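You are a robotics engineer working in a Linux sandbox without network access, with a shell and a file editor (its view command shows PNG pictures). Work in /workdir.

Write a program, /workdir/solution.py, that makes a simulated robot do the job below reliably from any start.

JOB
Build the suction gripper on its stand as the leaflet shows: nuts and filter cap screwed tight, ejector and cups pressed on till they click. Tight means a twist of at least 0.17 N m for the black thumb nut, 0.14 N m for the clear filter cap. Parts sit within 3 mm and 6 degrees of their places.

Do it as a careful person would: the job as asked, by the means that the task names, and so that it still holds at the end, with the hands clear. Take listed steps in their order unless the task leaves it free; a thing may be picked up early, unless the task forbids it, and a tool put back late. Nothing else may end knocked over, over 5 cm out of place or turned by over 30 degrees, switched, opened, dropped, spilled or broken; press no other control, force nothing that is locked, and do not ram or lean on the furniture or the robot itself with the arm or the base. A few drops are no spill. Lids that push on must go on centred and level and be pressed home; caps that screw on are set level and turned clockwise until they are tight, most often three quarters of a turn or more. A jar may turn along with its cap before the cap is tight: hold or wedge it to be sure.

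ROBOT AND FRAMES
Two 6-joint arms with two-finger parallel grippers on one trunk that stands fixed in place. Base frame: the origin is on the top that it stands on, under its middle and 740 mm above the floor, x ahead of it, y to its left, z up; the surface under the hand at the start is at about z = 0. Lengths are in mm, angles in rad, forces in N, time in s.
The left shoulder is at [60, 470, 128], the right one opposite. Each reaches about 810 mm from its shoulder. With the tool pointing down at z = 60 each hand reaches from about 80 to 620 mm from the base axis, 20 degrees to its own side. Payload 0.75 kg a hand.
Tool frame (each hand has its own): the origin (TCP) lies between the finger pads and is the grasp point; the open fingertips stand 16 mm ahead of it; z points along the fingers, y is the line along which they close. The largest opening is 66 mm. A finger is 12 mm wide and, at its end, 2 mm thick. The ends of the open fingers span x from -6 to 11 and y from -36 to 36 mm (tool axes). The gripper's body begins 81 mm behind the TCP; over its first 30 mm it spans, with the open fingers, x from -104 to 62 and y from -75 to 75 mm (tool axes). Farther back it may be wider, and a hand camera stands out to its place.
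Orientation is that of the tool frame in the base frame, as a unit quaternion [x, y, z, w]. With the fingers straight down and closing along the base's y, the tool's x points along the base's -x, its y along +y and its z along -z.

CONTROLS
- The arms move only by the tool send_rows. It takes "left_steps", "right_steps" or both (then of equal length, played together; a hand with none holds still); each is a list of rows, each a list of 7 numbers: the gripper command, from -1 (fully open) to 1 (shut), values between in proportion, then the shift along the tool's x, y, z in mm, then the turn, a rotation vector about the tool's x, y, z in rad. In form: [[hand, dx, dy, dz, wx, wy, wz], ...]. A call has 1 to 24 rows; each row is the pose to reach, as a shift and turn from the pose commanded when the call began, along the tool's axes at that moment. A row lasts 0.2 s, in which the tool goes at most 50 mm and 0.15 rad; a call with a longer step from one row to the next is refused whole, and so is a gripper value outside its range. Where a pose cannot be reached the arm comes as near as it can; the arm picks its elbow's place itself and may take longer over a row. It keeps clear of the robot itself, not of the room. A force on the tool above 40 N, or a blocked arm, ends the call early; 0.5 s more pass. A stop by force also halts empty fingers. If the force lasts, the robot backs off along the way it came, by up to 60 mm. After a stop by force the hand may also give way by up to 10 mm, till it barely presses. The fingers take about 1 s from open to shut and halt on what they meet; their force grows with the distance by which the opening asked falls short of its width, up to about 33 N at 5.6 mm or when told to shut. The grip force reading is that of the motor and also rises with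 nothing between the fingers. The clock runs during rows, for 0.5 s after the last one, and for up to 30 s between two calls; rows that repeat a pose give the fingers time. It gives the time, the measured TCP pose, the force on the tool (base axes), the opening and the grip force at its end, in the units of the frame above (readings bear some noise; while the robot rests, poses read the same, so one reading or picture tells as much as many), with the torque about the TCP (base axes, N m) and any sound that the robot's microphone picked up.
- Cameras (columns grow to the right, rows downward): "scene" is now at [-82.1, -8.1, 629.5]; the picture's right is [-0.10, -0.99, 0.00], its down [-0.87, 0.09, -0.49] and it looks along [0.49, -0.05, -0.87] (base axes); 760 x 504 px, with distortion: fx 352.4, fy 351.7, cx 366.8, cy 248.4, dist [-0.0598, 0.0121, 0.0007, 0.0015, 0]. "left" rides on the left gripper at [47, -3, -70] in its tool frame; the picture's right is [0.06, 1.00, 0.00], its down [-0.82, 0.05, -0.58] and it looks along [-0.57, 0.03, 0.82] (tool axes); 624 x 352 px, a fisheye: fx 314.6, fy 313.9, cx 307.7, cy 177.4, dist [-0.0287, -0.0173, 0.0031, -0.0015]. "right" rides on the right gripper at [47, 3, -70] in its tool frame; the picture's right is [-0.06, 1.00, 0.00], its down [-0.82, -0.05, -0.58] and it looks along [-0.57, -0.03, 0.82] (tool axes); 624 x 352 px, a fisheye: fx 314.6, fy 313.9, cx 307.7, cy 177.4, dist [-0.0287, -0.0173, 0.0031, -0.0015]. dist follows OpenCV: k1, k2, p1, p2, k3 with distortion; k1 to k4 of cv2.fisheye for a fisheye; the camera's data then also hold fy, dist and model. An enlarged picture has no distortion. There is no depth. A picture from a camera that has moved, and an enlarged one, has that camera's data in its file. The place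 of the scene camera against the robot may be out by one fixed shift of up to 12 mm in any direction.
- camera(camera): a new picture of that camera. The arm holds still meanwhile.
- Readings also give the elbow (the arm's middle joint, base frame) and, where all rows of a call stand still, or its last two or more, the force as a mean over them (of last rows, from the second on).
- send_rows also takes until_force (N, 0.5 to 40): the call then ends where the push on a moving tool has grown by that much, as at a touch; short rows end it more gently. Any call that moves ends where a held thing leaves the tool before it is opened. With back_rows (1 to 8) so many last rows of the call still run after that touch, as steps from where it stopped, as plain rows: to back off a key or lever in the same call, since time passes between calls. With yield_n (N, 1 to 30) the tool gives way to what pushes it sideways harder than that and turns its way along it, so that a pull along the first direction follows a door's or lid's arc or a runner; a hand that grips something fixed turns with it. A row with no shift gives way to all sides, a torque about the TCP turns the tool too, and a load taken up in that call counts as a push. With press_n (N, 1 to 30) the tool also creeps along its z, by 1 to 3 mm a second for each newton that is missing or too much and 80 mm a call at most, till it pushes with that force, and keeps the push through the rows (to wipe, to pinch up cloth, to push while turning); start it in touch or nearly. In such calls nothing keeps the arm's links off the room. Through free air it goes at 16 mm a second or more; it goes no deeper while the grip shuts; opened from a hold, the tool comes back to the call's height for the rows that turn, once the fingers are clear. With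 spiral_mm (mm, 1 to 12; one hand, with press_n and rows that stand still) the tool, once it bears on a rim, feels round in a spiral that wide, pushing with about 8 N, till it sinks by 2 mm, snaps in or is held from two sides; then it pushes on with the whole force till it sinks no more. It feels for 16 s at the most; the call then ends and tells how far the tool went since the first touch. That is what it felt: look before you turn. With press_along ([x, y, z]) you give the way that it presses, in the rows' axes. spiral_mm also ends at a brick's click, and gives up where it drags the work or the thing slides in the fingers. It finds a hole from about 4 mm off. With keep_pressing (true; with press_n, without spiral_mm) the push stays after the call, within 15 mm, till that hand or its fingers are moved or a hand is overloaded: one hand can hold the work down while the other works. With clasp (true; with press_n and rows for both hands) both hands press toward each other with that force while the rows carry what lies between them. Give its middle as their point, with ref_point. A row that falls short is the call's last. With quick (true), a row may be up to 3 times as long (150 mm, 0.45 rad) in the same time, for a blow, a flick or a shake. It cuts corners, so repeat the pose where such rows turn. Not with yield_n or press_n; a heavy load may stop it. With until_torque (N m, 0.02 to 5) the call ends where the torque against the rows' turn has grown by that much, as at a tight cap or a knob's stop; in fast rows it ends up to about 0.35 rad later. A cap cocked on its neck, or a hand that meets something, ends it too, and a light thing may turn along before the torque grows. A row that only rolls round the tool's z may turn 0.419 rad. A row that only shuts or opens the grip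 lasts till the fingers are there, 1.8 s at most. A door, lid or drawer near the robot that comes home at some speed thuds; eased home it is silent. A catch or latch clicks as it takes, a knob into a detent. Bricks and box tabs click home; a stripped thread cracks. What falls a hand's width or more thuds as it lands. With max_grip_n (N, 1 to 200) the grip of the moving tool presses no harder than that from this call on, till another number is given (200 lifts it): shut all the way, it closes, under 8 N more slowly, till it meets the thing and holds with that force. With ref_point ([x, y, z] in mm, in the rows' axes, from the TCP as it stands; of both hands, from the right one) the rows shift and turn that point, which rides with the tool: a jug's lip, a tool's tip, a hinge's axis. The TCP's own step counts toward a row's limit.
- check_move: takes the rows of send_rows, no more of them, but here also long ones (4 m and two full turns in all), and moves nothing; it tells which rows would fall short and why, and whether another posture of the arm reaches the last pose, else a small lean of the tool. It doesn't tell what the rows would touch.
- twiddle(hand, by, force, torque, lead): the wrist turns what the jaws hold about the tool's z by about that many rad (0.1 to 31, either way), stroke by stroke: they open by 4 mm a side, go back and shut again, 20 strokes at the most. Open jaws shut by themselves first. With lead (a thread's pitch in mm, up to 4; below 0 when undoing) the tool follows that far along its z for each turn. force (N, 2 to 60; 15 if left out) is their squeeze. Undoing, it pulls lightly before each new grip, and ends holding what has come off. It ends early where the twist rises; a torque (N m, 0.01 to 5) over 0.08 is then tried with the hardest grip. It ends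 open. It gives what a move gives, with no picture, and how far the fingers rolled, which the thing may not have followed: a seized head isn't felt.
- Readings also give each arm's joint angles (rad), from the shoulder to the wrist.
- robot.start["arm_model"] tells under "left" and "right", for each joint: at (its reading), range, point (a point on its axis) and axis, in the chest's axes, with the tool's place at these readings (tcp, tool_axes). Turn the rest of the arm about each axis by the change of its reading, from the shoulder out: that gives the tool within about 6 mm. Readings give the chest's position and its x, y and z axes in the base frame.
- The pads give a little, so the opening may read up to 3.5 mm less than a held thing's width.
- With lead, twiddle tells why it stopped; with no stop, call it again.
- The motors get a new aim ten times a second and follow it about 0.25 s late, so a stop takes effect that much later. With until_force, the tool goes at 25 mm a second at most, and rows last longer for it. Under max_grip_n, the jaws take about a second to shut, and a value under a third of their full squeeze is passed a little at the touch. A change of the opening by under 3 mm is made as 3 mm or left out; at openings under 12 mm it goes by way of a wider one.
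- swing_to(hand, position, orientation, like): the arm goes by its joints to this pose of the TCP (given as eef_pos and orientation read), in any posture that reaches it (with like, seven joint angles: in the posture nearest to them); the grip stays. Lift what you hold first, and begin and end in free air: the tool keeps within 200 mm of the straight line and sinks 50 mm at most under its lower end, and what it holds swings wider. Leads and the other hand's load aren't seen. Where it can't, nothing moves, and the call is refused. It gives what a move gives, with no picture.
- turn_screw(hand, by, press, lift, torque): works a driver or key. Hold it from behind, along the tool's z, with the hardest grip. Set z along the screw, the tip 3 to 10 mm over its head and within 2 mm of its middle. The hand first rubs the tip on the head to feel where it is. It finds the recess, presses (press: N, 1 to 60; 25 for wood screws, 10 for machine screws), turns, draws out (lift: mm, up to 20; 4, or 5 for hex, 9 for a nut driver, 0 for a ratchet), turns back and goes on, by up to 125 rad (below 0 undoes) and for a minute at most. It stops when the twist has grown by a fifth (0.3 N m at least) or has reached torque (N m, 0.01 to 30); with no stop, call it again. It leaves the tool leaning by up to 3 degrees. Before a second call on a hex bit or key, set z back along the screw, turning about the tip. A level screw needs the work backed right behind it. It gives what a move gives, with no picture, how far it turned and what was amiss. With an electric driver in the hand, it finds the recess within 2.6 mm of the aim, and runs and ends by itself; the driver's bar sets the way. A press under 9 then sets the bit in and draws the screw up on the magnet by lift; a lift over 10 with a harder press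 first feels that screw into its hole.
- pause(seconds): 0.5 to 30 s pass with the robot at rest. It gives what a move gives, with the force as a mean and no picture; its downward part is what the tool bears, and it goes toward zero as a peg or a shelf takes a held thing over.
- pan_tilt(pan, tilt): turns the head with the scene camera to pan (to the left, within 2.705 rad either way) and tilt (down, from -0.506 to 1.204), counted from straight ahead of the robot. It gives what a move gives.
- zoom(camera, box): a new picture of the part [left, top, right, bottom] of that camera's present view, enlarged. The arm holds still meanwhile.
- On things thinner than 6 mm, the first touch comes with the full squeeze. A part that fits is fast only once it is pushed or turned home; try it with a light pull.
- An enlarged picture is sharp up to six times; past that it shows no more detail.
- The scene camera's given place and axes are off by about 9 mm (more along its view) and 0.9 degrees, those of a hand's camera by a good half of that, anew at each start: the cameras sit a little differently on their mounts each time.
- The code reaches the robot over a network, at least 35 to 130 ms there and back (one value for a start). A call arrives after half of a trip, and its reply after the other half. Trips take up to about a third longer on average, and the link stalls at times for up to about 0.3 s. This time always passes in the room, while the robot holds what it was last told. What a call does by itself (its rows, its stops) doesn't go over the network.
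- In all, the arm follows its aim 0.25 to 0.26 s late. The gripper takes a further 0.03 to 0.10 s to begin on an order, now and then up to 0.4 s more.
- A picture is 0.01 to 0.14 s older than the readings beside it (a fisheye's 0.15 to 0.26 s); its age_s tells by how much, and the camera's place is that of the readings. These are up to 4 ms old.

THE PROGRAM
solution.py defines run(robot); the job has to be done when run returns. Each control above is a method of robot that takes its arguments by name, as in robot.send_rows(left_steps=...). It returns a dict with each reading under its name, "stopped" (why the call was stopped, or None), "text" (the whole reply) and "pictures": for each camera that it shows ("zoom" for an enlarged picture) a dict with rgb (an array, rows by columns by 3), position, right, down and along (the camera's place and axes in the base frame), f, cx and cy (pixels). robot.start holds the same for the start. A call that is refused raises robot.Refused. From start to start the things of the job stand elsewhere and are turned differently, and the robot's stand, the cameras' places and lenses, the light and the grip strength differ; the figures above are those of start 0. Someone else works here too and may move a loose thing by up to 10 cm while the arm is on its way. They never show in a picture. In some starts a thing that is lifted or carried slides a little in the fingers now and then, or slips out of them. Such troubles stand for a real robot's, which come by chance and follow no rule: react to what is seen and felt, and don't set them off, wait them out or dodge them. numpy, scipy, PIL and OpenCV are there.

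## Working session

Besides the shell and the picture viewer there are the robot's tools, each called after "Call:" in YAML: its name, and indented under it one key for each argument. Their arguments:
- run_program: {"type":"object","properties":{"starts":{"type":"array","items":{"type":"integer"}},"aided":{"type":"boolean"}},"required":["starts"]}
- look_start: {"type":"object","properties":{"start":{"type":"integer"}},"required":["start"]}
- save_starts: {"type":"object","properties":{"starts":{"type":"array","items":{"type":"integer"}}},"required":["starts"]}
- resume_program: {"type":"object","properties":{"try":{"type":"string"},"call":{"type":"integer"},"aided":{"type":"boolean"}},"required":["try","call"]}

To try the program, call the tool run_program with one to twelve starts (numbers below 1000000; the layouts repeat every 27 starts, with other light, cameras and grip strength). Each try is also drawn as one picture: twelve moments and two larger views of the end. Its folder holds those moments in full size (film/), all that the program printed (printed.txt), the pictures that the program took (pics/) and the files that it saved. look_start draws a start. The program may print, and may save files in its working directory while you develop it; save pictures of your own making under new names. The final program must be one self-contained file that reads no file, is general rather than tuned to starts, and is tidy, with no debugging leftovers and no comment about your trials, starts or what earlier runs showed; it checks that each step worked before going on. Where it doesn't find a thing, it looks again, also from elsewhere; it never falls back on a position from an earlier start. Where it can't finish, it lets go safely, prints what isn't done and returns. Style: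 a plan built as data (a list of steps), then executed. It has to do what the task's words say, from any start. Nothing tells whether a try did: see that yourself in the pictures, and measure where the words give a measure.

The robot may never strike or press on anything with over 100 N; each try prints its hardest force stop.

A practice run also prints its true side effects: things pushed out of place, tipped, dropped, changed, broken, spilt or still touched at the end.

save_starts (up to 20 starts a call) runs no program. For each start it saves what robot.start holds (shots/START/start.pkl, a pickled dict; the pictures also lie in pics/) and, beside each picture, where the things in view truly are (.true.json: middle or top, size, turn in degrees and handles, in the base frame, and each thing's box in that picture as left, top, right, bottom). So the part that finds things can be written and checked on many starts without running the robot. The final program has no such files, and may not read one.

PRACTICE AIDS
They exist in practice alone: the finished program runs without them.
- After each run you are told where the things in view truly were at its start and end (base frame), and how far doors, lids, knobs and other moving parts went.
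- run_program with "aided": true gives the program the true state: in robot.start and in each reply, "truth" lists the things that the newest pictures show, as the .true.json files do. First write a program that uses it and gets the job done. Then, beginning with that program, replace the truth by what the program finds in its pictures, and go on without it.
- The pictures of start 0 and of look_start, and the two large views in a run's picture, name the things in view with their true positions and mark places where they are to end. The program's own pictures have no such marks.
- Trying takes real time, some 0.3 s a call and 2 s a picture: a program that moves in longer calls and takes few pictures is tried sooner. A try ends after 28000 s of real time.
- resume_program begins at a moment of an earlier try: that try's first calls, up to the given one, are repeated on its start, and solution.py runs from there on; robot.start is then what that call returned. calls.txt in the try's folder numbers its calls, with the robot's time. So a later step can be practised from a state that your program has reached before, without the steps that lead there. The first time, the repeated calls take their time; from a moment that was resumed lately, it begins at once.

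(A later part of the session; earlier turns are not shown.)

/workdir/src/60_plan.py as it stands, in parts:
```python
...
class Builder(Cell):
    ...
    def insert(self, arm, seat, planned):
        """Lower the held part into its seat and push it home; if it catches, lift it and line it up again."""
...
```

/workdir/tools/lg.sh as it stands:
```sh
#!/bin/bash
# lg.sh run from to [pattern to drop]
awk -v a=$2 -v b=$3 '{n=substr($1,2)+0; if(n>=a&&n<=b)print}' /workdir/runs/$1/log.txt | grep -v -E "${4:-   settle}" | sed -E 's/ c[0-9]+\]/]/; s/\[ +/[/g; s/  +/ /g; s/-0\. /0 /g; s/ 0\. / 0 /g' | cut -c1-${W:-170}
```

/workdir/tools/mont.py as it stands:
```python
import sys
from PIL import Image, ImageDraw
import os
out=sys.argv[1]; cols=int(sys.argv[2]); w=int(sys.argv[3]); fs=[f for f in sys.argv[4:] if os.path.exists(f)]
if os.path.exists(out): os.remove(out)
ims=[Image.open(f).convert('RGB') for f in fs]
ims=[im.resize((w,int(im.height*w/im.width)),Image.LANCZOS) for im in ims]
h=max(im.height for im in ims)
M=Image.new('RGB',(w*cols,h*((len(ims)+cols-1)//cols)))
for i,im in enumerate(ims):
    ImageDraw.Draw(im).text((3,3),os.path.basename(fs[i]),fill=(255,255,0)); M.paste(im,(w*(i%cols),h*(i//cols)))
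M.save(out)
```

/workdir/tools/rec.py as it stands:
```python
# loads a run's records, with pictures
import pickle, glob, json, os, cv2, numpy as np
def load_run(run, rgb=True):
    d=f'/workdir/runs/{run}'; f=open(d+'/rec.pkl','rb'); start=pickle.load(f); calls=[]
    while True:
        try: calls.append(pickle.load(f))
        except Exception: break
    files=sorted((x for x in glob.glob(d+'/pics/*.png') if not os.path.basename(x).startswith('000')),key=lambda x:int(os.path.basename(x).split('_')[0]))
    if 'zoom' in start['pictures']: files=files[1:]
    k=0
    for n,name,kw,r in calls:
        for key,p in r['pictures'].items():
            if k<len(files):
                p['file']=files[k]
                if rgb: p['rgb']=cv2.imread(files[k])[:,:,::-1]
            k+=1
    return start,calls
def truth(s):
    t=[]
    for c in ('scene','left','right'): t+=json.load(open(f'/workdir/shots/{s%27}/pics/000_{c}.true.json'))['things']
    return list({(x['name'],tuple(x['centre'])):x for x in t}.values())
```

Call:
run_program:
  starts: [28,32]
  aided: true

```text
start 28: the program ran to its end; ended at 1675 s after 894 calls; force stops 0; side effects: none; picture: runs/030_start28/film.png
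truly, at the start (base frame, mm): blue manifold middle [196.0, 223.0, 23.0], turned 52.0 degrees; keeper plate middle [351.0, 290.0, 16.0], turned -76.0 degrees; white filter middle [443.0, -279.0, 11.0], turned -1.0 degrees; brass plunger middle [203.0, 49.0, 28.0], turned -46.0 degrees; brass plunger middle [144.0, -261.0, 28.0], turned -65.0 degrees; brass plunger middle [240.0, -388.0, 28.0], turned -113.0 degrees; brass plunger middle [387.0, -455.0, 28.0], turned -2.0 degrees; black thumb nut middle [445.0, -363.0, 8.0], turned -141.0 degrees; black thumb nut middle [318.0, 7.0, 20.0], turned -126.0 degrees; clear filter cap middle [362.0, -191.0, 32.0], turned 13.0 degrees; vacuum ejector middle [525.0, -130.0, 9.0], turned 56.0 degrees; red suction cup middle [298.0, -137.0, 10.0], turned 141.0 degrees; red suction cup middle [202.0, -162.0, 10.0], turned 41.0 degrees; red suction cup middle [252.0, -111.0, 10.0], turned -159.0 degrees; red suction cup middle [158.0, -310.0, 10.0], turned 22.0 degrees; plunger holder middle [260.0, -260.0, 9.0], turned -90.0 degrees
truly, at the end (base frame, mm): blue manifold middle [295.0, 29.0, 51.0], turned -90.0 degrees; keeper plate middle [295.0, 71.0, 55.0], turned 90.0 degrees; white filter middle [295.0, -72.0, 67.0], turned 14.0 degrees; brass plunger middle [310.0, 97.0, 64.0], turned 137.0 degrees; brass plunger middle [278.0, 96.0, 64.0], turned 26.0 degrees; brass plunger middle [278.0, 46.0, 64.0], turned 38.0 degrees; brass plunger middle [310.0, 47.0, 64.0], turned -2.0 degrees; black thumb nut middle [295.0, 11.0, 66.0], turned -25.0 degrees; black thumb nut middle [295.0, 133.0, 66.0], turned 66.0 degrees; clear filter cap middle [295.0, -72.0, 66.0], turned -130.0 degrees; vacuum ejector middle [294.0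, -30.0, 69.0], turned -89.0 degrees; red suction cup middle [278.0, 46.0, 95.0], turned 166.0 degrees; red suction cup middle [309.0, 46.0, 96.0], turned 24.0 degrees; red suction cup middle [278.0, 96.0, 96.0], turned 168.0 degrees; red suction cup middle [310.0, 97.0, 96.0], turned 28.0 degrees; fittings holder middle [380.0, -260.0, 7.0], turned -90.0 degrees
The suction gripper is built.

start 32: the program ran to its end; ended at 3115 s after 1261 calls; force stops 0; side effects: none; picture: runs/030_start32/film.png
truly, at the start (base frame, mm): blue manifold middle [216.0, 270.0, 23.0], turned 48.0 degrees; keeper plate middle [400.0, 216.0, 16.0], turned -104.0 degrees; white filter middle [446.0, -490.0, 11.0], turned -97.0 degrees; brass plunger middle [358.0, -32.0, 28.0], turned 131.0 degrees; brass plunger middle [557.0, -266.0, 28.0], turned -21.0 degrees; brass plunger middle [310.0, -539.0, 28.0], turned 97.0 degrees; brass plunger middle [119.0, 12.0, 28.0], turned 123.0 degrees; black thumb nut middle [358.0, -100.0, 8.0], turned 97.0 degrees; black thumb nut middle [265.0, -38.0, 20.0], turned 93.0 degrees; clear filter cap middle [205.0, -436.0, 18.0], turned 4.0 degrees; vacuum ejector middle [452.0, -397.0, 28.0], turned -6.0 degrees; red suction cup middle [147.0, -270.0, 10.0], turned 26.0 degrees; red suction cup middle [318.0, -436.0, 10.0], turned 108.0 degrees; red suction cup middle [369.0, -248.0, 24.0], turned 85.0 degrees; red suction cup middle [406.0, -138.0, 10.0], turned 91.0 degrees; leaflet middle [577.0, 57.0, 133.0], turned -91.0 degrees
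truly, at the end (base frame, mm): blue manifold middle [295.0, -22.0, 51.0], turned -90.0 degrees; keeper plate middle [295.0, 21.0, 55.0], turned -90.0 degrees; white filter middle [296.0, -122.0, 67.0], turned 146.0 degrees; brass plunger middle [279.0, 46.0, 64.0], turned 166.0 degrees; brass plunger middle [311.0, -3.0, 64.0], turned -155.0 degrees; brass plunger middle [280.0, -4.0, 64.0], turned -126.0 degrees; brass plunger middle [311.0, 46.0, 64.0], turned -147.0 degrees; black thumb nut middle [295.0, 82.0, 66.0], turned -168.0 degrees; black thumb nut middle [295.0, -40.0, 66.0], turned -149.0 degrees; clear filter cap middle [295.0, -123.0, 71.0], turned 159.0 degrees; vacuum ejector middle [452.0, -397.0, 28.0], turned -6.0 degrees; red suction cup middle [147.0, -270.0, 10.0], turned 26.0 degrees; red suction cup middle [318.0, -436.0, 10.0], turned 108.0 degrees; red suction cup middle [369.0, -248.0, 24.0], turned 85.0 degrees; red suction cup middle [406.0, -138.0, 10.0], turned 91.0 degrees; fittings holder middle [387.0, -298.0, 7.0], turned -91.0 degrees
set on the filter cap: the cap didn't stay in its seat
set on the filter cap: there is no way to get hold of the cap
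set on the filter cap: no cap is to be seen
set on the filter cap: no cap is to be seen
set on the filter cap: no cap is to be seen
set on the filter cap: there is no way to get hold of the cap
set on the filter cap: no cap is to be seen
set on the filter cap: no cap is to be seen
Not done: set on the filter cap; screw the filter cap tight; press in the ejector; press on cup 1; press on cup 2; press on cup 3; press on cup 4; take the hands clear
```

```bash
cd /workdir; grep -E "STEP|TROUBLE|seen|seated|stroke .*\[[^]]|SNAP|circle|rival|STOPPED" runs/030_start28/log.txt | sed -E 's/ c[0-9]+\]/]/; s/\[ +/[/g; s/  +/ /g' | cut -c1-120
```

```text
[0 0s] STEP 0 map the bench
[29 44s] STEP 1 clear the stand
[71 120s] STEP 2 set the manifold on the stand
[105 186s] circle 1 -0.03 [1.7 -0.9 8.1]
[106 192s] circle 3 -0.11 [0.9 -0.8 6.2]
[107 197s] circle 5 -0.15 [2.2 -0.5 4.6]
[109 198s] seen [-0.3 -0.1 -0.2 -0. -0.2 -0.4] 
[112 202s] seated [0.1 -0.7 -0.2 0.1 -0. 0.3] 
[112 202s] STEP 3 put in plunger 1
[132 244s] circle 1 -0.24 [1.5 -0.1 7.6]
[133 249s] circle 3 0.10 [1.3 -2.5 8.2]
[134 254s] circle 5 -0.32 [1.5 -0.6 6.2]
[136 255s] seen [-5.6 -1.5 12.1 0.5 1.4 0. ] TRUE-1.2,+0.7,+0.4/t2~1
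[151 283s] circle 1 -0.28 [1.2 0.3 10.8]
[152 289s] circle 3 -0.03 [1.3 -1.1 9.7]
[153 294s] circle 5 -0.58 [1.6 -3.1 7.9]
[155 295s] seen [-3.3 -3.5 12.1 0.5 1.2 0. ] TRUE-0.4,-0.3,+0.5/t1~1
[167 316s] circle 1 -0.60 [0.6 2.9 9.7]
[168 322s] circle 3 -1.22 [-0.1 2.3 10.8]
[169 327s] circle 5 -2.36 [1.3 -0.7 8. ]
[172 330s] seen [-0.3 -0.1 0.6 1.4 2.3 0. ] TRUE+0.1,+0.7,-0.1/t3~2
[175 334s] seated [0.2 -0. -1.4 0.1 0.2 0. ] TRUE-0.4,+0.1,+1.9/t0~0
[175 334s] STEP 4 put in plunger 2
[212 403s] seen [0.1 -0.4 -0.3 0.1 -0.1 -0. ] TRUE+0.9,-0.6,+0.8/t0~0
[215 407s] seated [0.1 -0.1 -1.3 0.5 -0.6 -0. ] TRUE+1.1,+0.4,+1.9/t0~0
[215 407s] STEP 5 put in plunger 3
[245 460s] seen [0.4 0.1 0.3 -0.4 -0.1 0. ] TRUE+0.5,-0.3,+0.1/t1~0
[248 465s] seated [0.1 -0. -0.3 -0.2 0.6 0. ] TRUE+0.5,-0.1,+0.7/t0~0
[248 465s] STEP 6 put in plunger 4
[271 501s] seen [0.1 -0. -1.1 0.1 -0.3 -0. ] TRUE+1.0,+0.1,+1.6/t0~0
[274 506s] seated [0.2 0.1 -1.8 0. -0.4 -0. ] TRUE+0.9,-0.1,+2.3/t0~0
[274 506s] STEP 7 lay on the keeper plate
[310 565s] seen [0.1 -0.2 0.2 -0.2 0.1 0.2] TRUE-0.2,-0.8,-0.1/t0~0
[313 570s] seated [-0.4 -0.4 0.6 -0.1 -0.1 0.4] TRUE+0.3,-0.6,-0.6/t0~0
[313 570s] STEP 8 set on nut 1
[334 611s] circle 1 -7.49 [2. 0. 0.8]
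[336 618s] circle 1 -0.10 [-1.5 2.7 9.5]
[338 619s] seen [-0.1 0.7 7. 0.4 -0.1 -0. ] TRUE-1.0,+0.4,-1.5/t0~0
[341 623s] seated [-0.1 0.5 8.1 -1.2 -1.5 0. ] TRUE-0.8,-0.6,-2.6/t0~1
[341 623s] STEP 9 set on nut 2
[364 672s] circle 1 -7.53 [-0.4 1.2 5. ]
[366 679s] circle 1 -0.09 [-0.6 -1.2 8.8]
[368 680s] seen [-0. -0.4 5.6 -0.5 -0.3 0. ] TRUE+0.1,+0.3,+1.0/t0~0
[371 685s] seated [-0.3 -0.1 7.8 -3.6 -0.7 0. ] TRUE+0.4,-0.4,-1.2/t0~3
[371 685s] STEP 10 screw nut 1 tight
[440 819s] STOPPED send_rows stopped in row 11 (left hand): the torque grew by the amount asked; the commanded pose is n
[447 829s] stroke 0.80 22.40 [20. 18. 27. 24. 28. 29. 30.]
[450 833s] STEP 11 screw nut 2 tight
[518 964s] STOPPED send_rows stopped in row 13 (left hand): the torque grew by the amount asked; the commanded pose is n
[528 978s] stroke 1.20 22.20 [11. 10. 21. 16. 24. 17. 24. 28. 31. 27.]
[531 982s] STEP 12 put on the filter
[553 1024s] circle 1 -0.85 [1.3 2.4 8.3]
[555 1025s] seen [1.2 -0.6 1.5 -0.2 -0. 0. ] TRUE-2.1,-0.4,+1.6/t3~0
[566 1044s] seen [1. -0.6 -1.9 -0.5 0.3 0. ] TRUE-2.1,+0.5,+2.0/t3~0
[569 1048s] seated [0.3 -0.8 -0.7 -1.9 0.8 0. ] TRUE-1.4,+0.4,+0.8/t3~2
[569 1048s] STEP 13 set on the filter cap
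[596 1097s] circle 1 -0.09 [-0.1 1.3 8.8]
[598 1098s] seen [0.7 -0.2 2.5 2.5 0.5 -0. ] TRUE-0.8,+1.0,+2.6/t0~2
[601 1102s] seated [1. 0.3 4.4 -0.8 -2.4 -0. ] TRUE-1.2,-0.6,+0.7/t0~2
[601 1102s] STEP 14 screw the filter cap tight
[640 1184s] STOPPED send_rows stopped in row 15 (right hand): the torque grew by the amount asked; the commanded pose is
[643 1188s] stroke 1.45 29.80 [21. 28. 28.]
[646 1193s] STEP 15 press in the ejector
[691 1280s] circle 1 -2.53 [2.3 6.5 4.3]
[693 1287s] circle 1 -0.47 [1.3 4.2 4.9]
[695 1288s] seen [-1. -0.7 5.3 0.9 0.6 0.6] TRUE+0.7,+1.1,-1.2/t1~1
[701 1299s] press 20 [2.5 2.4 16.2] [-0.5 0.2 -3.5 -0.3 -0.4 0.3] 38.80 SNAP
[702 1301s] press 0 [2.2 6.4 -2.7] [0.1 -0.1 0.2 -0.2 0. -0. ] 38.80 SNAP
[705 1305s] seated [-0.1 0.1 1.2 0.7 -1.4 -0.3] TRUE-0.2,+0.3,-0.1/t2~1
[705 1305s] STEP 16 press on cup 1
[726 1350s] circle 1 -1.84 [-0.1 0.7 6.5]
[728 1351s] seen [0.8 0.4 4.5 1.2 -3.2 -0. ] TRUE-1.2,-1.1,+0.0/t3~3
[734 1361s] press 20 [1. -1.9 16.6] [0.1 0.2 -3.8 0.4 0.3 0.1] 19.20 SNAP
[735 1364s] press 0 [1.3 -0.3 0.2] [-0.1 -0.1 0.2 -0. 0. -0.1] 19.20 SNAP
[738 1367s] seated [1.4 0.2 -1.1 1.8 -3.6 -0. ] TRUE-1.7,-0.8,+1.6/t3~3
[738 1367s] STEP 17 press on cup 2
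[782 1460s] circle 1 -1.47 [-1. 1.2 9.4]
[784 1461s] seen [0. -0.2 5.2 1.1 -5.4 -0. ] TRUE-0.8,-0.5,-0.6/t6~5
[791 1474s] press 24 [2.2 -3.5 21.4] [0.2 0. -3.5 0.3 -0.1 0.1] 19.60 SNAP
[792 1476s] press 0 [-0.6 0.8 -3.7] [-0.5 0.4 0.4 0. 0.1 -0.1] 19.60 SNAP
[795 1479s] seated [-0.1 -0.2 -0.5 0.6 -5.4 -0. ] TRUE-0.7,+0.4,+1.1/t6~5
[795 1479s] STEP 18 press on cup 3
[815 1523s] circle 1 -2.47 [-1.1 3. 7.7]
[817 1530s] circle 1 -0.60 [0.7 3.8 9.8]
[819 1530s] seen [0.7 1.2 5.5 0.8 -1.4 -0. ] TRUE-1.4,-2.0,-0.0/t2~1
[826 1543s] press 24 [0.7 1.6 22.7] [0.2 0.3 -4.1 -0.1 0.2 0. ] 18.20 SNAP
[827 1545s] press 0 [-0.4 0.9 -2. ] [0.2 -0.1 0.2 -0.3 -0. 0.2] 18.20 SNAP
[830 1549s] seated [-0.3 -0.2 0.2 1.5 -1. -0. ] TRUE-0.6,-0.4,-0.7/t2~1
[830 1549s] STEP 19 press on cup 4
[876 1640s] circle 1 -2.37 [1.6 -0.9 11. ]
[878 1646s] circle 1 -2.49 [2.8 -1. 12. ]
[881 1648s] seen [-0.3 -0.4 3.9 1.2 -6.9 -0. ] TRUE-0.2,+0.7,-0.3/t7~6
[887 1659s] press 20 [1.2 -0.7 15.8] [0.4 -0.4 -3.4 0.3 0.1 0. ] 19.20 SNAP
[888 1661s] press 0 [-1.1 1.2 -2.6] [-0.3 0.5 0.2 0. 0.1 -0.2] 19.20 SNAP
[891 1666s] seated [0.4 0.3 0.7 1. -6. -0. ] TRUE-1.0,-1.0,-0.1/t6~6
[891 1666s] STEP 20 take the hands clear
```

```bash
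cd /workdir; grep -E "STEP|TROUBLE" runs/030_start32/log.txt | cut -c1-100 | head -30; n=$(grep -m1 "STEP 13" runs/030_start32/log.txt | sed -E 's/\[([0-9]+).*/\1/'); tools/lg.sh 030_start32 $n $((n+50))
```

```text
[0 0s c0] STEP 0 map the bench
[29 44s c9] STEP 1 clear the stand
[88 147s c20] STEP 2 set the manifold on the stand
[118 198s c22] STEP 3 put in plunger 1
[144 237s c25] STEP 4 put in plunger 2
[173 290s c29] STEP 5 put in plunger 3
[199 333s c31] STEP 6 put in plunger 4
[239 404s c34] STEP 7 lay on the keeper plate
[275 463s c38] STEP 8 set on nut 1
[304 512s c41] STEP 9 set on nut 2
[330 556s c43] STEP 10 screw nut 1 tight
[401 687s c47] STEP 11 screw nut 2 tight
[494 861s c54] STEP 12 put on the filter
[532 921s c57] STEP 13 set on the filter cap
[568 989s c60] TROUBLE the cap didn't stay in its seat 
[579 996s c67] STEP 13 set on the filter cap
[587 1030s c81] TROUBLE there is no way to get hold of the cap 
[599 1049s c89] STEP 13 set on the filter cap
[733 1496s c142] TROUBLE no cap is to be seen 
[745 1509s c150] STEP 13 set on the filter cap
[840 1827s c201] TROUBLE no cap is to be seen 
[851 1835s c210] STEP 13 set on the filter cap
[949 2175s c259] TROUBLE no cap is to be seen 
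[961 2187s c266] STEP 13 set on the filter cap
[1004 2340s c295] TROUBLE there is no way to get hold of the cap 
[1016 2359s c303] STEP 13 set on the filter cap
[1152 2816s c357] TROUBLE no cap is to be seen 
[1164 2827s c364] STEP 13 set on the filter cap
[1250 3108s c408] TROUBLE no cap is to be seen 
[532 921s] localise 0.86 mswlk [0.9 -0.1 0.1 -0.2 0.1 0.4]
[532 921s] refind filter [0.65] [0.6 0.5 -0.7 -0.3 0.4 0 ] TRUE+0.3,-0.4,+0.8/t0~0
[532 921s] seated [0.5 0.4 -0.7 -0.3 0.4 0 ] TRUE-0.5,-0.4,+0.8/t0~0
[532 921s] STEP 13 set on the filter cap
[532 921s] plan right cap 1.08 [203. -435. 18.] final w 30.60 tilts [15, 15]
[533 926s] move right cost 1.02 [207. -433. 83.] [0.5 -3.2 -1.1 -0.5 0.3 1. ]
[534 926s] localise 0.94 mswlk [-1.3 -0.7 2.2 0 0.2 0.3]
[534 926s] refind cap [0.61] [-2.2 -2.9 -0.2 -1.1 -1.2 0 ] TRUE+4.1,+2.0,+0.2/t0~1
[536 928s] refind cap [0.52] [2.6 2.2 -0.2 -1.5 -0.5 0 ] TRUE+1.5,-0.2,+0.4/t0~3
[536 928s] rival 0.60 [-0.4 0.7 0.4] 0.05 TRUE+1.9,-0.9,+0.0/t0~0
[538 930s] refind cap [0.45, 0.46] [1.3 0 0.5 0 -1.3 0 ] TRUE+0.6,-0.9,-0.5/t0~1
[538 930s] rival 0.65 [-1.3 -0.7 -0.5] 0.02 TRUE+1.9,-0.2,-0.0/t0~0
[539 933s] at grip [0.5 0.3 -0.4 -0.1 0 -0.3]
[540 934s] shut 31.70 30.10 [0.1 0 -0.6 -0.1 0.1 -0.4]
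[541 934s] refind cap [0.65] [-0.1 0.1 3.1 0.3 -0.4 0 ] TRUE+2.2,-0.2,-3.0/t0~0
[544 943s] move right cost 1.50 [290. -122. 132.] [-2. -1.8 -6.7 -0.7 0.5 0.4]
[545 943s] localise 0.90 mswlk [0.2 1.8 0.6 0 0.1 0.5]
[545 943s] follow cap 0.87 [90.] 31.70
[545 943s] line up [-1.9 -1.4 54. -0.8 0.4 0 ] TRUE-1.1,-0.9,-2.0/t1~0
[549 951s] localise 0.89 mswlk [0.4 1.4 1. 0.1 0 0.5]
[549 951s] follow cap 0.90 [92.3] 31.70
[549 951s] line up [0.7 -1. 40.3 0 0.1 0 ] TRUE-1.7,+0.0,-2.3/t0~0
[553 958s] localise 0.87 mswlk [0.6 1.5 1.3 0.1 0 0.6]
[553 958s] follow cap 0.92 [94.5] 31.70
[553 958s] line up [-0.6 -0.4 34.3 0.1 -0.1 0 ] TRUE-1.3,-0.6,-2.3/t1~0
[554 960s] lower 4.50 [1.1 0.9 -2.9 0.2 0.3 -0.1] [0.2 0.5 0.7]
[555 961s] lower 9.00 [0.9 1.3 -7.2 0.3 0.3 0.1] [0. 0.7 1.2]
[556 962s] lower 13.50 [1.2 0.6 -12.4 0 0.3 0.1] [0.9 -0.2 0.7]
[557 964s] lower 18.00 [1.6 0.7 -17.8 -0.1 0.3 0.1] [-0.5 -0.3 0.5]
[558 965s] lower 22.50 [1.6 0.4 -21.7 0 0.3 0 ] [0.5 -0.1 1.2]
[559 966s] lower 27.00 [1.7 1.2 -26.8 0 0.3 0.2] [0.1 1.3 2.3]
[560 967s] lower 31.50 [1.6 1.2 -26.8 0 0.1 0.1] [-3.4 -2.3 12.3]
[561 973s] circle 1 -0.03 [1.4 1.4 5.3]
[562 978s] circle 3 -0.34 [0.1 1.6 8.5]
[563 984s] circle 5 -0.63 [1.8 3.4 9.4]
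[565 984s] localise 0.85 mswlk [-0.2 1.2 0.6 0.2 0.1 0.2]
[565 984s] follow cap 0.79 [90.] [0. 0 0.3 0.1 1.3 0 ] 31.40
[565 984s] seen [0.5 -0.2 6.4 0.2 1. 0 ] TRUE-0.7,+0.2,-1.3/t0~1
[568 989s] localise 0.88 mswlk [0.1 1.2 0.4 0 -0.1 0.1]
[568 989s] refind cap [0.79] [0.8 0 2.3 0 0.6 0 ] TRUE+0.0,-0.9,-3.7/t0~0
[568 989s] seated [0.6 0 8.7 0 0.6 0 ] TRUE-0.7,+0.0,-3.7/t0~0
[568 989s] TROUBLE the cap didn't stay in its seat 
[570 996s] move right cost 1.77 [380. -400. 250.] [-0.9 -0.9 -4.2 -0.1 0.9 -0.2]
[579 996s] survey [('leaflet', 0.88, [576.0, 56.0, 133.0]), ('wide tray', 1.01, [259.0, -310.0, 9.0]), ('long tray', 1.01, [385.0, -297.0, 7.0]), ('ejector', 0.76, [451.0
[579 996s] STEP 13 set on the filter cap
[581 1012s] move right cost 2.04 [330. -160. 130.] [-1.8 -0.6 -5.6 -0.3 0.5 -0.3]
[582 1012s] localise 0.90 mswlk [-0.2 -0.2 0.5 0.2 0.1 0.1]
```

View /workdir/runs/030_start28/film.png

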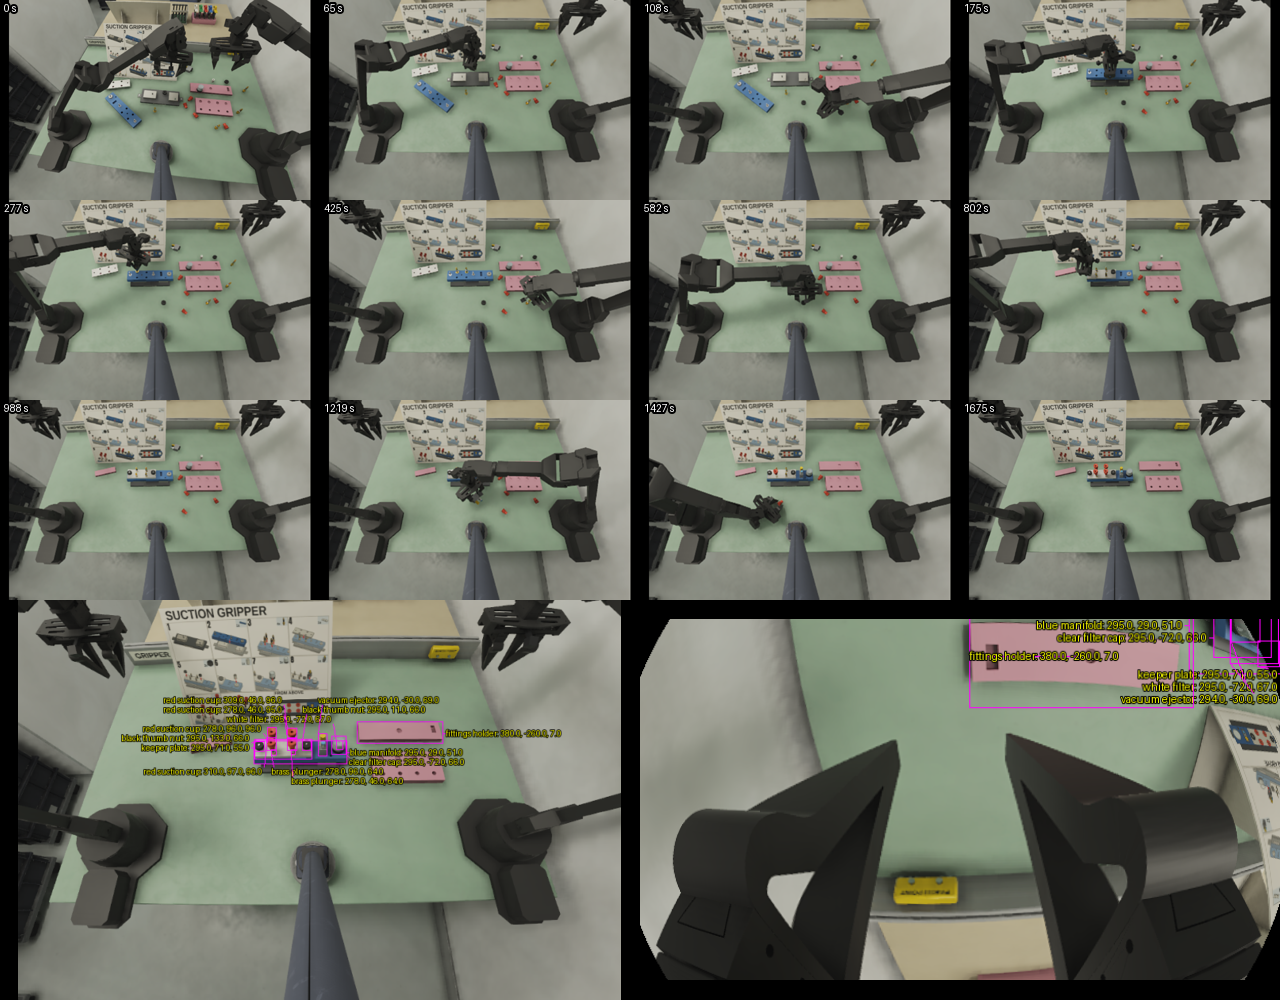

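```bash
cd /workdir; tools/lg.sh 030_start28 766 795 "settle|localise|TEXT"; tools/lg.sh 030_start28 858 891 "settle|localise|TEXT"; python3 - <<'EOF'
import sys; sys.path.insert(0,'tools')
from rec import load_run
for run in ('030_start28','030_start32'):
    s,calls=load_run(run,False)
    seen={}
    for c in calls:
        for t in c[3].get('truth') or []:
            seen[(t['name'],tuple(round(x/12) for x in t['centre'][:2]))]=(c[0],t)
    last=max(n for n,t in seen.values())
    for k,(n,t) in seen.items():
        if n>last-60 : print(run,n,t['name'],t['centre'],t['size'],t['tilt'])
EOF
```

```text
[766 1427s] at grip [0.2 0.1 -1.8 0.4 0.1 -0.5]
[767 1430s] shut 16.00 8.30 [-0.5 0.4 -2.2 0.7 -0.2 -0.5]
[768 1430s] refind cup [0.45, 0.38, 0.39] [1.8 0.5 0.8 0 -0.1 1.9] TRUE+0.2,-0.5,-1.5/t88~88
[771 1440s] move left cost 1.77 [314. 97. 150.] [-1.1 0.9 -3.3 0.5 0.1 0.1]
[772 1440s] follow cup 1.09 [107.6] 15.80
[772 1440s] line up [-2.9 0.1 35.1 1.4 0 0 ] TRUE+0.8,-1.7,-0.6/t1~1
[775 1445s] refind cup [0.68] [0.4 -1.4 0.1 -0.7 0.6 0 ] TRUE-0.0,+0.3,-0.8/t1~1
[775 1445s] line up [0.5 -3.2 19.3 -0.4 0.9 0 ] TRUE-0.8,+0.2,-0.8/t1~1
[778 1450s] follow cup 0.99 [98.] 20.00
[778 1450s] line up [-0.8 -0.6 15.1 0 -0.1 0 ] TRUE-0.3,-0.3,-1.6/t0~0
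[779 1452s] lower 4.50 [1.2 0.6 -3.6 -0.3 -0.1 -0.2] [0.3 0.4 0 ]
[780 1453s] lower 9.00 [0.5 1. -7.7 -0.2 0 -0.2] [1.9 -0.3 5.4]
[781 1454s] lower 13.50 [0 1. -8.7 -0.5 0.2 -0.1] [2.1 1.1 10.7]
[782 1460s] circle 1 -1.47 [-1. 1.2 9.4]
[784 1461s] follow cup 0.38 [84.8 84.8 84.8] [2.3 0.6 0.4 1.3 -5.6 0 ] 20.00
[784 1461s] seen [0. -0.2 5.2 1.1 -5.4 0 ] TRUE-0.8,-0.5,-0.6/t6~5
[787 1465s] press 8 [-2.1 0.8 6.7] [0.1 0.1 0 0. 0 0. ] 19.60 
[788 1467s] press 12 [3.4 -0.4 13.7] [-0.2 0 -0.2 -0.1 0.2 0.1] 19.60 
[789 1469s] press 16 [0. -0.6 14.7] [0.2 0 -0.1 0.1 0 0.2] 19.60 
[790 1472s] press 20 [-3. 1.8 19.6] [0 -0.2 -0.9 0.1 0.1 0 ] 19.60 
[791 1474s] press 24 [2.2 -3.5 21.4] [0.2 0 -3.5 0.3 -0.1 0.1] 19.60 SNAP
[792 1476s] press 0 [-0.6 0.8 -3.7] [-0.5 0.4 0.4 0 0.1 -0.1] 19.60 SNAP
[795 1479s] refind cup [0.69] [-1.4 -0.4 -0.6 0.6 -5.4 0 ] TRUE+0.1,+0.5,+1.1/t6~5
[795 1479s] seated [-0.1 -0.2 -0.5 0.6 -5.4 0 ] TRUE-0.7,+0.4,+1.1/t6~5
[795 1479s] STEP 18 press on cup 3
[795 1479s] plan right cup 7.71 [296. -137. 10.] final w 14 tilts [28, 60]
[858 1604s] at grip [-0.2 0 0.3 -0.1 -0.2 -0.2]
[859 1607s] shut 16.80 6.00 [-1.7 -0.5 0.2 -0.2 -0.5 -0.6]
[860 1607s] refind cup [0.38, 0.38, 0.39] [0.1 -1.3 0.8 -0.1 -0.1 1. ] TRUE+2.0,+0.8,-1.3/t88~88
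[863 1616s] move left cost 1.80 [313. 49. 147.] [-0.6 1.5 -6.5 0.7 0.6 0.2]
[864 1616s] follow cup 0.95 [98.1] 15.60
[864 1616s] line up [-1.1 0.7 33.4 1.2 0.2 0 ] TRUE-1.0,+0.7,-1.9/t3~1
[866 1620s] refind cup [0.63] [-0.5 1. 0 0.8 0.7 0 ] TRUE+0.1,-0.1,-0.7/t1~1
[866 1620s] line up [-0.6 0.5 17.3 1. 0.8 0 ] TRUE-0.7,-0.2,-0.7/t1~1
[870 1627s] follow cup 0.98 [99.8] 19.80
[870 1627s] line up [-1.2 0.3 15.6 0.1 0 0 ] TRUE-0.8,-0.2,-0.1/t0~0
[872 1630s] follow cup 0.97 [97.] 19.80
[872 1630s] line up [0 -0.8 14.5 0 0.1 0 ] TRUE-1.0,-1.2,-0.9/t0~0
[873 1632s] lower 4.50 [1.1 0.3 -5.1 -0.1 0 -0.1] [0.3 0.2 1.3]
[874 1633s] lower 9.00 [0.8 1.2 -8.2 -0.2 0.1 -0.4] [1.5 -0.6 6.2]
[875 1634s] lower 13.50 [0.9 1.2 -8.7 -0.4 0.2 -0.5] [1.6 0.9 8.4]
[876 1640s] circle 1 -2.37 [1.6 -0.9 11. ]
[877 1641s] lower 15.59 [-0.2 1. -11.1 -0.3 0.2 -0.4] [0.8 1.2 9.7]
[878 1646s] circle 1 -2.49 [2.8 -1. 12. ]
[879 1647s] lower 18.09 [-1.1 0.8 -13.7 -0.4 0.1 -0.3] [-0.8 1.7 8.8]
[881 1648s] follow cup 0.01 [74.8 74.8 74.8] [2.1 0.5 2.9 1.7 -7. 0 ] 19.80
[881 1648s] seen [-0.3 -0.4 3.9 1.2 -6.9 0 ] TRUE-0.2,+0.7,-0.3/t7~6
[884 1653s] press 8 [1.8 -1.9 7.7] [0.1 0.2 0 -0.2 0.1 0.2] 19.20 
[885 1655s] press 12 [-1.3 0.8 11.3] [0.1 0 -0.1 0.1 -0.1 0 ] 19.20 
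[886 1657s] press 16 [-0.1 -0.8 16.5] [-0.2 0.1 -0.2 -0.1 0 0 ] 19.20 
[887 1659s] press 20 [1.2 -0.7 15.8] [0.4 -0.4 -3.4 0.3 0.1 0 ] 19.20 SNAP
[888 1661s] press 0 [-1.1 1.2 -2.6] [-0.3 0.5 0.2 0 0.1 -0.2] 19.20 SNAP
[891 1666s] refind cup [0.67] [-1. 0.1 0.6 1. -6. 0 ] TRUE-0.3,-0.9,-0.1/t6~6
[891 1666s] seated [0.4 0.3 0.7 1. -6. 0 ] TRUE-1.0,-1.0,-0.1/t6~6
[891 1666s] STEP 20 take the hands clear
030_start28 839 red suction cup [202.0, -162.0, 67.0] [22.0, 22.0, 27.0] 88
030_start28 839 plunger holder [260.0, -260.0, 9.0] [190.0, 90.0, 18.0] 0
030_start28 894 fittings holder [380.0, -260.0, 7.0] [240.0, 60.0, 14.0] 0
030_start28 852 keeper rest [350.0, 289.0, 6.0] [120.0, 34.0, 12.0] 0
030_start28 891 leaflet [514.0, 152.0, 133.0] [420.0, 193.0, 265.0] 0
030_start28 894 blue manifold [295.0, 29.0, 51.0] [242.0, 56.0, 46.0] 0
030_start28 894 brass plunger [310.0, 97.0, 64.0] [16.0, 16.0, 55.0] 0
030_start28 894 brass plunger [310.0, 47.0, 64.0] [16.0, 16.0, 55.0] 0
030_start28 894 brass plunger [278.0, 96.0, 64.0] [16.0, 16.0, 55.0] 0
030_start28 894 brass plunger [278.0, 46.0, 64.0] [16.0, 16.0, 55.0] 0
030_start28 894 keeper plate [295.0, 71.0, 55.0] [148.0, 52.0, 8.0] 0
030_start28 888 black thumb nut [294.0, 133.0, 67.0] [24.0, 24.0, 15.0] 0
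030_start28 894 black thumb nut [295.0, 133.0, 66.0] [24.0, 24.0, 15.0] 0
030_start28 894 black thumb nut [295.0, 11.0, 66.0] [24.0, 24.0, 15.0] 0
030_start28 894 white filter [295.0, -72.0, 67.0] [14.0, 14.0, 22.0] 3
030_start28 894 clear filter cap [295.0, -72.0, 66.0] [33.0, 33.0, 36.0] 0
030_start28 894 vacuum ejector [294.0, -30.0, 69.0] [18.0, 40.0, 56.0] 2
030_start28 887 vacuum ejector [294.0, -31.0, 69.0] [18.0, 40.0, 56.0] 2
030_start28 894 red suction cup [278.0, 96.0, 96.0] [22.0, 22.0, 27.0] 1
030_start28 861 red suction cup [147.0, 67.0, 67.0] [22.0, 22.0, 27.0] 88
030_start28 894 red suction cup [310.0, 97.0, 96.0] [22.0, 22.0, 27.0] 2
030_start28 894 red suction cup [278.0, 46.0, 95.0] [22.0, 22.0, 27.0] 1
030_start28 838 red suction cup [202.0, -161.0, 10.0] [22.0, 22.0, 27.0] 87
030_start28 894 red suction cup [309.0, 46.0, 96.0] [22.0, 22.0, 27.0] 6
030_start32 1261 vacuum ejector [452.0, -397.0, 28.0] [18.0, 40.0, 56.0] 0
030_start32 1261 red suction cup [147.0, -270.0, 10.0] [22.0, 22.0, 27.0] 88
030_start32 1261 red suction cup [318.0, -436.0, 10.0] [22.0, 22.0, 27.0] 88
030_start32 1261 red suction cup [369.0, -248.0, 24.0] [22.0, 22.0, 27.0] 88
030_start32 1261 red suction cup [406.0, -138.0, 10.0] [22.0, 22.0, 27.0] 88
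030_start32 1242 plunger holder [260.0, -310.0, 9.0] [190.0, 90.0, 18.0] 0
030_start32 1261 fittings holder [387.0, -298.0, 7.0] [240.0, 60.0, 14.0] 0
030_start32 1235 keeper rest [399.0, 216.0, 6.0] [120.0, 34.0, 12.0] 0
030_start32 1219 leaflet [577.0, 57.0, 133.0] [420.0, 193.0, 265.0] 0
030_start32 1261 blue manifold [295.0, -22.0, 51.0] [242.0, 56.0, 46.0] 0
030_start32 1261 brass plunger [311.0, 46.0, 64.0] [16.0, 16.0, 55.0] 0
030_start32 1261 brass plunger [311.0, -3.0, 64.0] [16.0, 16.0, 55.0] 0
030_start32 1261 brass plunger [279.0, 46.0, 64.0] [16.0, 16.0, 55.0] 0
030_start32 1261 brass plunger [280.0, -4.0, 64.0] [16.0, 16.0, 55.0] 0
030_start32 1261 keeper plate [295.0, 21.0, 55.0] [148.0, 52.0, 8.0] 0
030_start32 1261 black thumb nut [295.0, 82.0, 66.0] [24.0, 24.0, 15.0] 0
030_start32 1261 black thumb nut [295.0, -40.0, 66.0] [24.0, 24.0, 15.0] 0
030_start32 1261 white filter [296.0, -122.0, 67.0] [14.0, 14.0, 22.0] 0
030_start32 1261 clear filter cap [295.0, -123.0, 71.0] [33.0, 33.0, 36.0] 0
```

```bash
cd /workdir; tools/lg.sh 030_start28 112 172 "localise|TEXT"
```

```text
[112 202s] refind manifold [0.92] [0.1 -0.7 -0.2 0.1 0 0.3] TRUE+0.6,-0.1,+0.2/t0~0
[112 202s] seated [0.1 -0.7 -0.2 0.1 0 0.3] 
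[112 202s] STEP 3 put in plunger 1
[112 202s] plan left plunger 0.40 [202. 49. 28.] final w 9.60 tilts [0, 0]
[113 209s] move left cost 1.71 [199. 50. 97.] [1.6 0.5 0.8 -0.4 -0.5 -0.2]
[114 209s] refind plunger [0.56] [-0.6 0.4 -0.4 0 0.2 0 ] TRUE+1.9,-0.2,+0.9/t0~0
[115 211s] settle [0.8 -0.3 -0.6 0.4 0 -0.2]
[116 211s] refind plunger [0.65] [0.3 0 0.3 0.1 0 0 ] TRUE+1.5,-0.1,+0.6/t0~0
[117 214s] at grip [-1.4 -0.6 0.2 -0.1 0.2 0 ]
[118 215s] shut 8.60 32.20 [-1.3 0 -1.1 0.3 0.5 0.1]
[119 215s] refind plunger [0.62] [1.1 -0.7 1.3 -0.5 0.5 0 ] TRUE+0.9,-0.8,-0.8/t1~0
[122 225s] move left cost 2.31 [315. 94. 118.] [0.9 1.3 1.1 0 -0.4 -0.3]
[123 225s] follow plunger 1.02 [103.7] 8.60
[123 225s] line up [1. 1.7 42.9 0 -0.4 0 ] TRUE+0.1,+0.3,-1.4/t0~0
[124 228s] settle [-0.5 -1. 0.3 0 0.2 0 ]
[125 230s] settle [-0.1 0.4 -1.7 -0.1 -0.1 0 ]
[126 230s] follow plunger 1.03 [103.7] 8.60
[126 230s] line up [0.3 -0.4 20.2 0 -0.1 0 ] TRUE-0.3,+0.4,-0.7/t0~0
[127 233s] settle [0.1 1.4 0.6 0.2 0 -0.1]
[128 235s] settle [0.4 -0.1 0.1 -0.3 0.2 0.1]
[129 235s] follow plunger 1.02 [103.7] 8.60
[129 235s] line up [0.4 -0.8 17. -0.3 0.2 0 ] TRUE-0.6,+0.7,-0.5/t1~0
[130 237s] lower 4.50 [-1. -0.1 -4.3 -0.1 0 -0.1] [-0.8 -0.1 0.3]
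[131 238s] lower 9.00 [-0.8 -0.4 -4.8 -0.1 0 -0.1] [-1. 2.8 10.7]
[132 244s] circle 1 -0.24 [1.5 -0.1 7.6]
[133 249s] circle 3 0.10 [1.3 -2.5 8.2]
[134 254s] circle 5 -0.32 [1.5 -0.6 6.2]
[136 255s] follow plunger 0.96 [100.9] [-0.5 0 0.4 0 1. 0 ] 8.60
[136 255s] seen [-5.6 -1.5 12.1 0.5 1.4 0 ] TRUE-1.2,+0.7,+0.4/t2~1
[138 258s] follow plunger 1.03 [103.7] 8.60
[138 258s] line up [-5.8 -3.1 25. 0.5 1.2 0 ] TRUE-0.9,+0.4,+0.5/t1~1
[139 260s] settle [2.7 -2.2 14.3 -1.7 -1.4 -0.2]
[140 262s] settle [1.1 -0.7 5. -0.5 -0.5 0 ]
[141 265s] settle [0.3 -0.7 2.1 -0.2 0 -0.1]
[142 265s] follow plunger 1.04 [103.7] 8.60
[142 265s] line up [0.4 -1.2 19.5 -0.3 -0.1 0 ] TRUE-0.4,+1.1,-0.0/t1~0
[143 268s] settle [0.7 0 0 -0.1 0.2 -0.1]
[144 268s] follow plunger 1.03 [103.7] 8.60
[144 268s] line up [0.8 -0.8 17.5 -0.2 0.2 0 ] TRUE-0.9,+0.7,-0.9/t1~0
[145 270s] settle [-1.2 0.3 -0.4 0.1 -0.2 -0.2]
[146 273s] settle [0.7 1.1 0.2 0.1 0.1 -0.2]
[147 275s] settle [-0.4 -0.2 0.1 -0.2 -0.3 -0.1]
[148 275s] follow plunger 1.03 [103.7] 8.60
[148 275s] line up [-0.1 -0.5 17.1 -0.1 -0.2 0 ] TRUE-0.9,+0.5,-0.6/t0~0
[149 277s] lower 4.50 [-0.4 0.1 -5. 0.2 0.3 0.2] [0.1 0.8 1.8]
[150 278s] lower 9.00 [-0.3 -0.2 -5.1 0 0.2 0.2] [-0.6 2.9 12.6]
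[151 283s] circle 1 -0.28 [1.2 0.3 10.8]
[152 289s] circle 3 -0.03 [1.3 -1.1 9.7]
[153 294s] circle 5 -0.58 [1.6 -3.1 7.9]
[155 295s] follow plunger 0.91 [98.1] [-0.8 0.4 0.7 0.8 1.5 0 ] 8.60
[155 295s] seen [-3.3 -3.5 12.1 0.5 1.2 0 ] TRUE-0.4,-0.3,+0.5/t1~1
[157 297s] follow plunger 1.01 [100.9] 8.60
[157 297s] line up [-4.3 -3.1 23.8 0.5 1.4 0 ] TRUE-0.4,+0.4,-0.3/t1~1
[158 300s] settle [3.3 -3.1 14.7 -1.5 -1.2 -0.3]
[159 302s] settle [0.7 -0.9 4.2 -0.5 -0.5 0.2]
[160 305s] settle [-0.2 -0.2 3.5 -0.3 -0.4 0.1]
[161 305s] follow plunger 1.02 [100.9] 8.60
[161 305s] line up [0.2 -0.9 20.9 -0.3 -0.4 0 ] TRUE-1.1,-0.2,-0.4/t1~0
[162 306s] lower 4.50 [-0.5 0.4 -5.4 -0.1 0 -0.1] [0. -0.9 0.4]
[163 307s] lower 9.00 [-0.7 0.5 -9.2 0 0.1 -0.1] [0.8 0.5 0.5]
[164 309s] lower 13.50 [0.6 1. -13.7 0.2 0.1 0.1] [0.7 0.7 1.3]
[165 310s] lower 18.00 [0.2 1.2 -16.4 0.1 0 0.1] [-0.1 1.8 8.6]
[166 311s] lower 22.50 [0.2 0.9 -16.5 -0.1 0.1 0 ] [-2. 4.8 12.6]
[167 316s] circle 1 -0.60 [0.6 2.9 9.7]
[168 322s] circle 3 -1.22 [-0.1 2.3 10.8]
[169 327s] circle 5 -2.36 [1.3 -0.7 8. ]
[170 328s] lower 23.38 [1. 0.4 -18.9 0 0 -0.1] [-1.7 3.1 14.8]
[172 330s] follow plunger 0.85 [106.5] [-0.8 0.5 -1.6 1.8 2.7 0 ] 8.60
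[172 330s] seen [-0.3 -0.1 0.6 1.4 2.3 0 ] TRUE+0.1,+0.7,-0.1/t3~2
```

```bash
cd /workdir; python3 - <<'EOF'
import sys; sys.path.insert(0,'tools')
from rec import load_run
import numpy as np
s,calls=load_run('030_start28',False)
for P in ((310,97),(278,96),(278,46),(309,46)):
    last=None;out=[]
    for c in calls:
        for t in c[3].get('truth') or []:
            if 'cup' in t['name'] and np.hypot(t['centre'][0]-P[0],t['centre'][1]-P[1])<6 and t['centre'][2]<112:
                k=(t['tilt'],t['centre'][2])
                if k!=last: out.append('%d:%s t%d z%d'%(c[0],c[1][:4],*k))
                last=k
    print(P,out)
for P in ((310,97),(278,96),(278,46),(309,46)):
    last=None;out=[]
    for c in calls:
        for t in c[3].get('truth') or []:
            if 'plunger' in t['name'] and np.hypot(t['centre'][0]-P[0],t['centre'][1]-P[1])<6 and c[0]>700:
                k=(t['tilt'],t['centre'][2])
                if k!=last: out.append('%d:%s t%d z%d'%(c[0],c[1][:4],*k))
                last=k
    print(P,out)
EOF
python3 tools/mont.py /tmp/a.png 2 700 runs/030_start32/dbg/0541_* runs/030_start32/dbg/0568_* runs/030_start28/dbg/0601_* runs/030_start28/dbg/0891_*
```

```text
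(310, 97) ['776:send t1 z111', '777:send t0 z110', '778:zoom t0 z109', '779:send t1 z106', '780:send t4 z102', '781:send t5 z101', '782:send t6 z100', '790:send t6 z99', '791:send t6 z96', '809:send t5 z96', '817:send t4 z96', '868:send t3 z96', '885:send t2 z96']
(278, 96) ['721:send t0 z108', '723:send t0 z104', '724:send t2 z102', '725:send t1 z101', '726:send t3 z100', '732:send t4 z100', '733:send t4 z99', '734:send t4 z96', '735:send t3 z96', '787:send t2 z96', '826:send t1 z96']
(278, 46) ['811:send t2 z108', '813:send t2 z104', '814:send t5 z103', '815:send t2 z101', '824:send t2 z100', '825:send t2 z99', '826:send t2 z95', '868:send t1 z95']
(309, 46) ['867:send t0 z110', '868:send t0 z109', '869:send t0 z111', '871:send t0 z110', '872:zoom t0 z109', '873:send t0 z105', '874:send t1 z102', '875:send t1 z101', '876:send t4 z100', '878:send t7 z99', '887:send t7 z96', '889:send t6 z96']
(310, 97) ['701:send t0 z64', '788:send t0 z63', '792:send t0 z64']
(278, 96) ['701:send t0 z64', '733:send t0 z63', '735:send t0 z64']
(278, 46) ['701:send t0 z64', '824:send t0 z63', '827:send t0 z64']
(309, 46) ['701:send t0 z64', '877:send t0 z63', '879:send t0 z64', '886:send t0 z63', '888:send t0 z64']
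```

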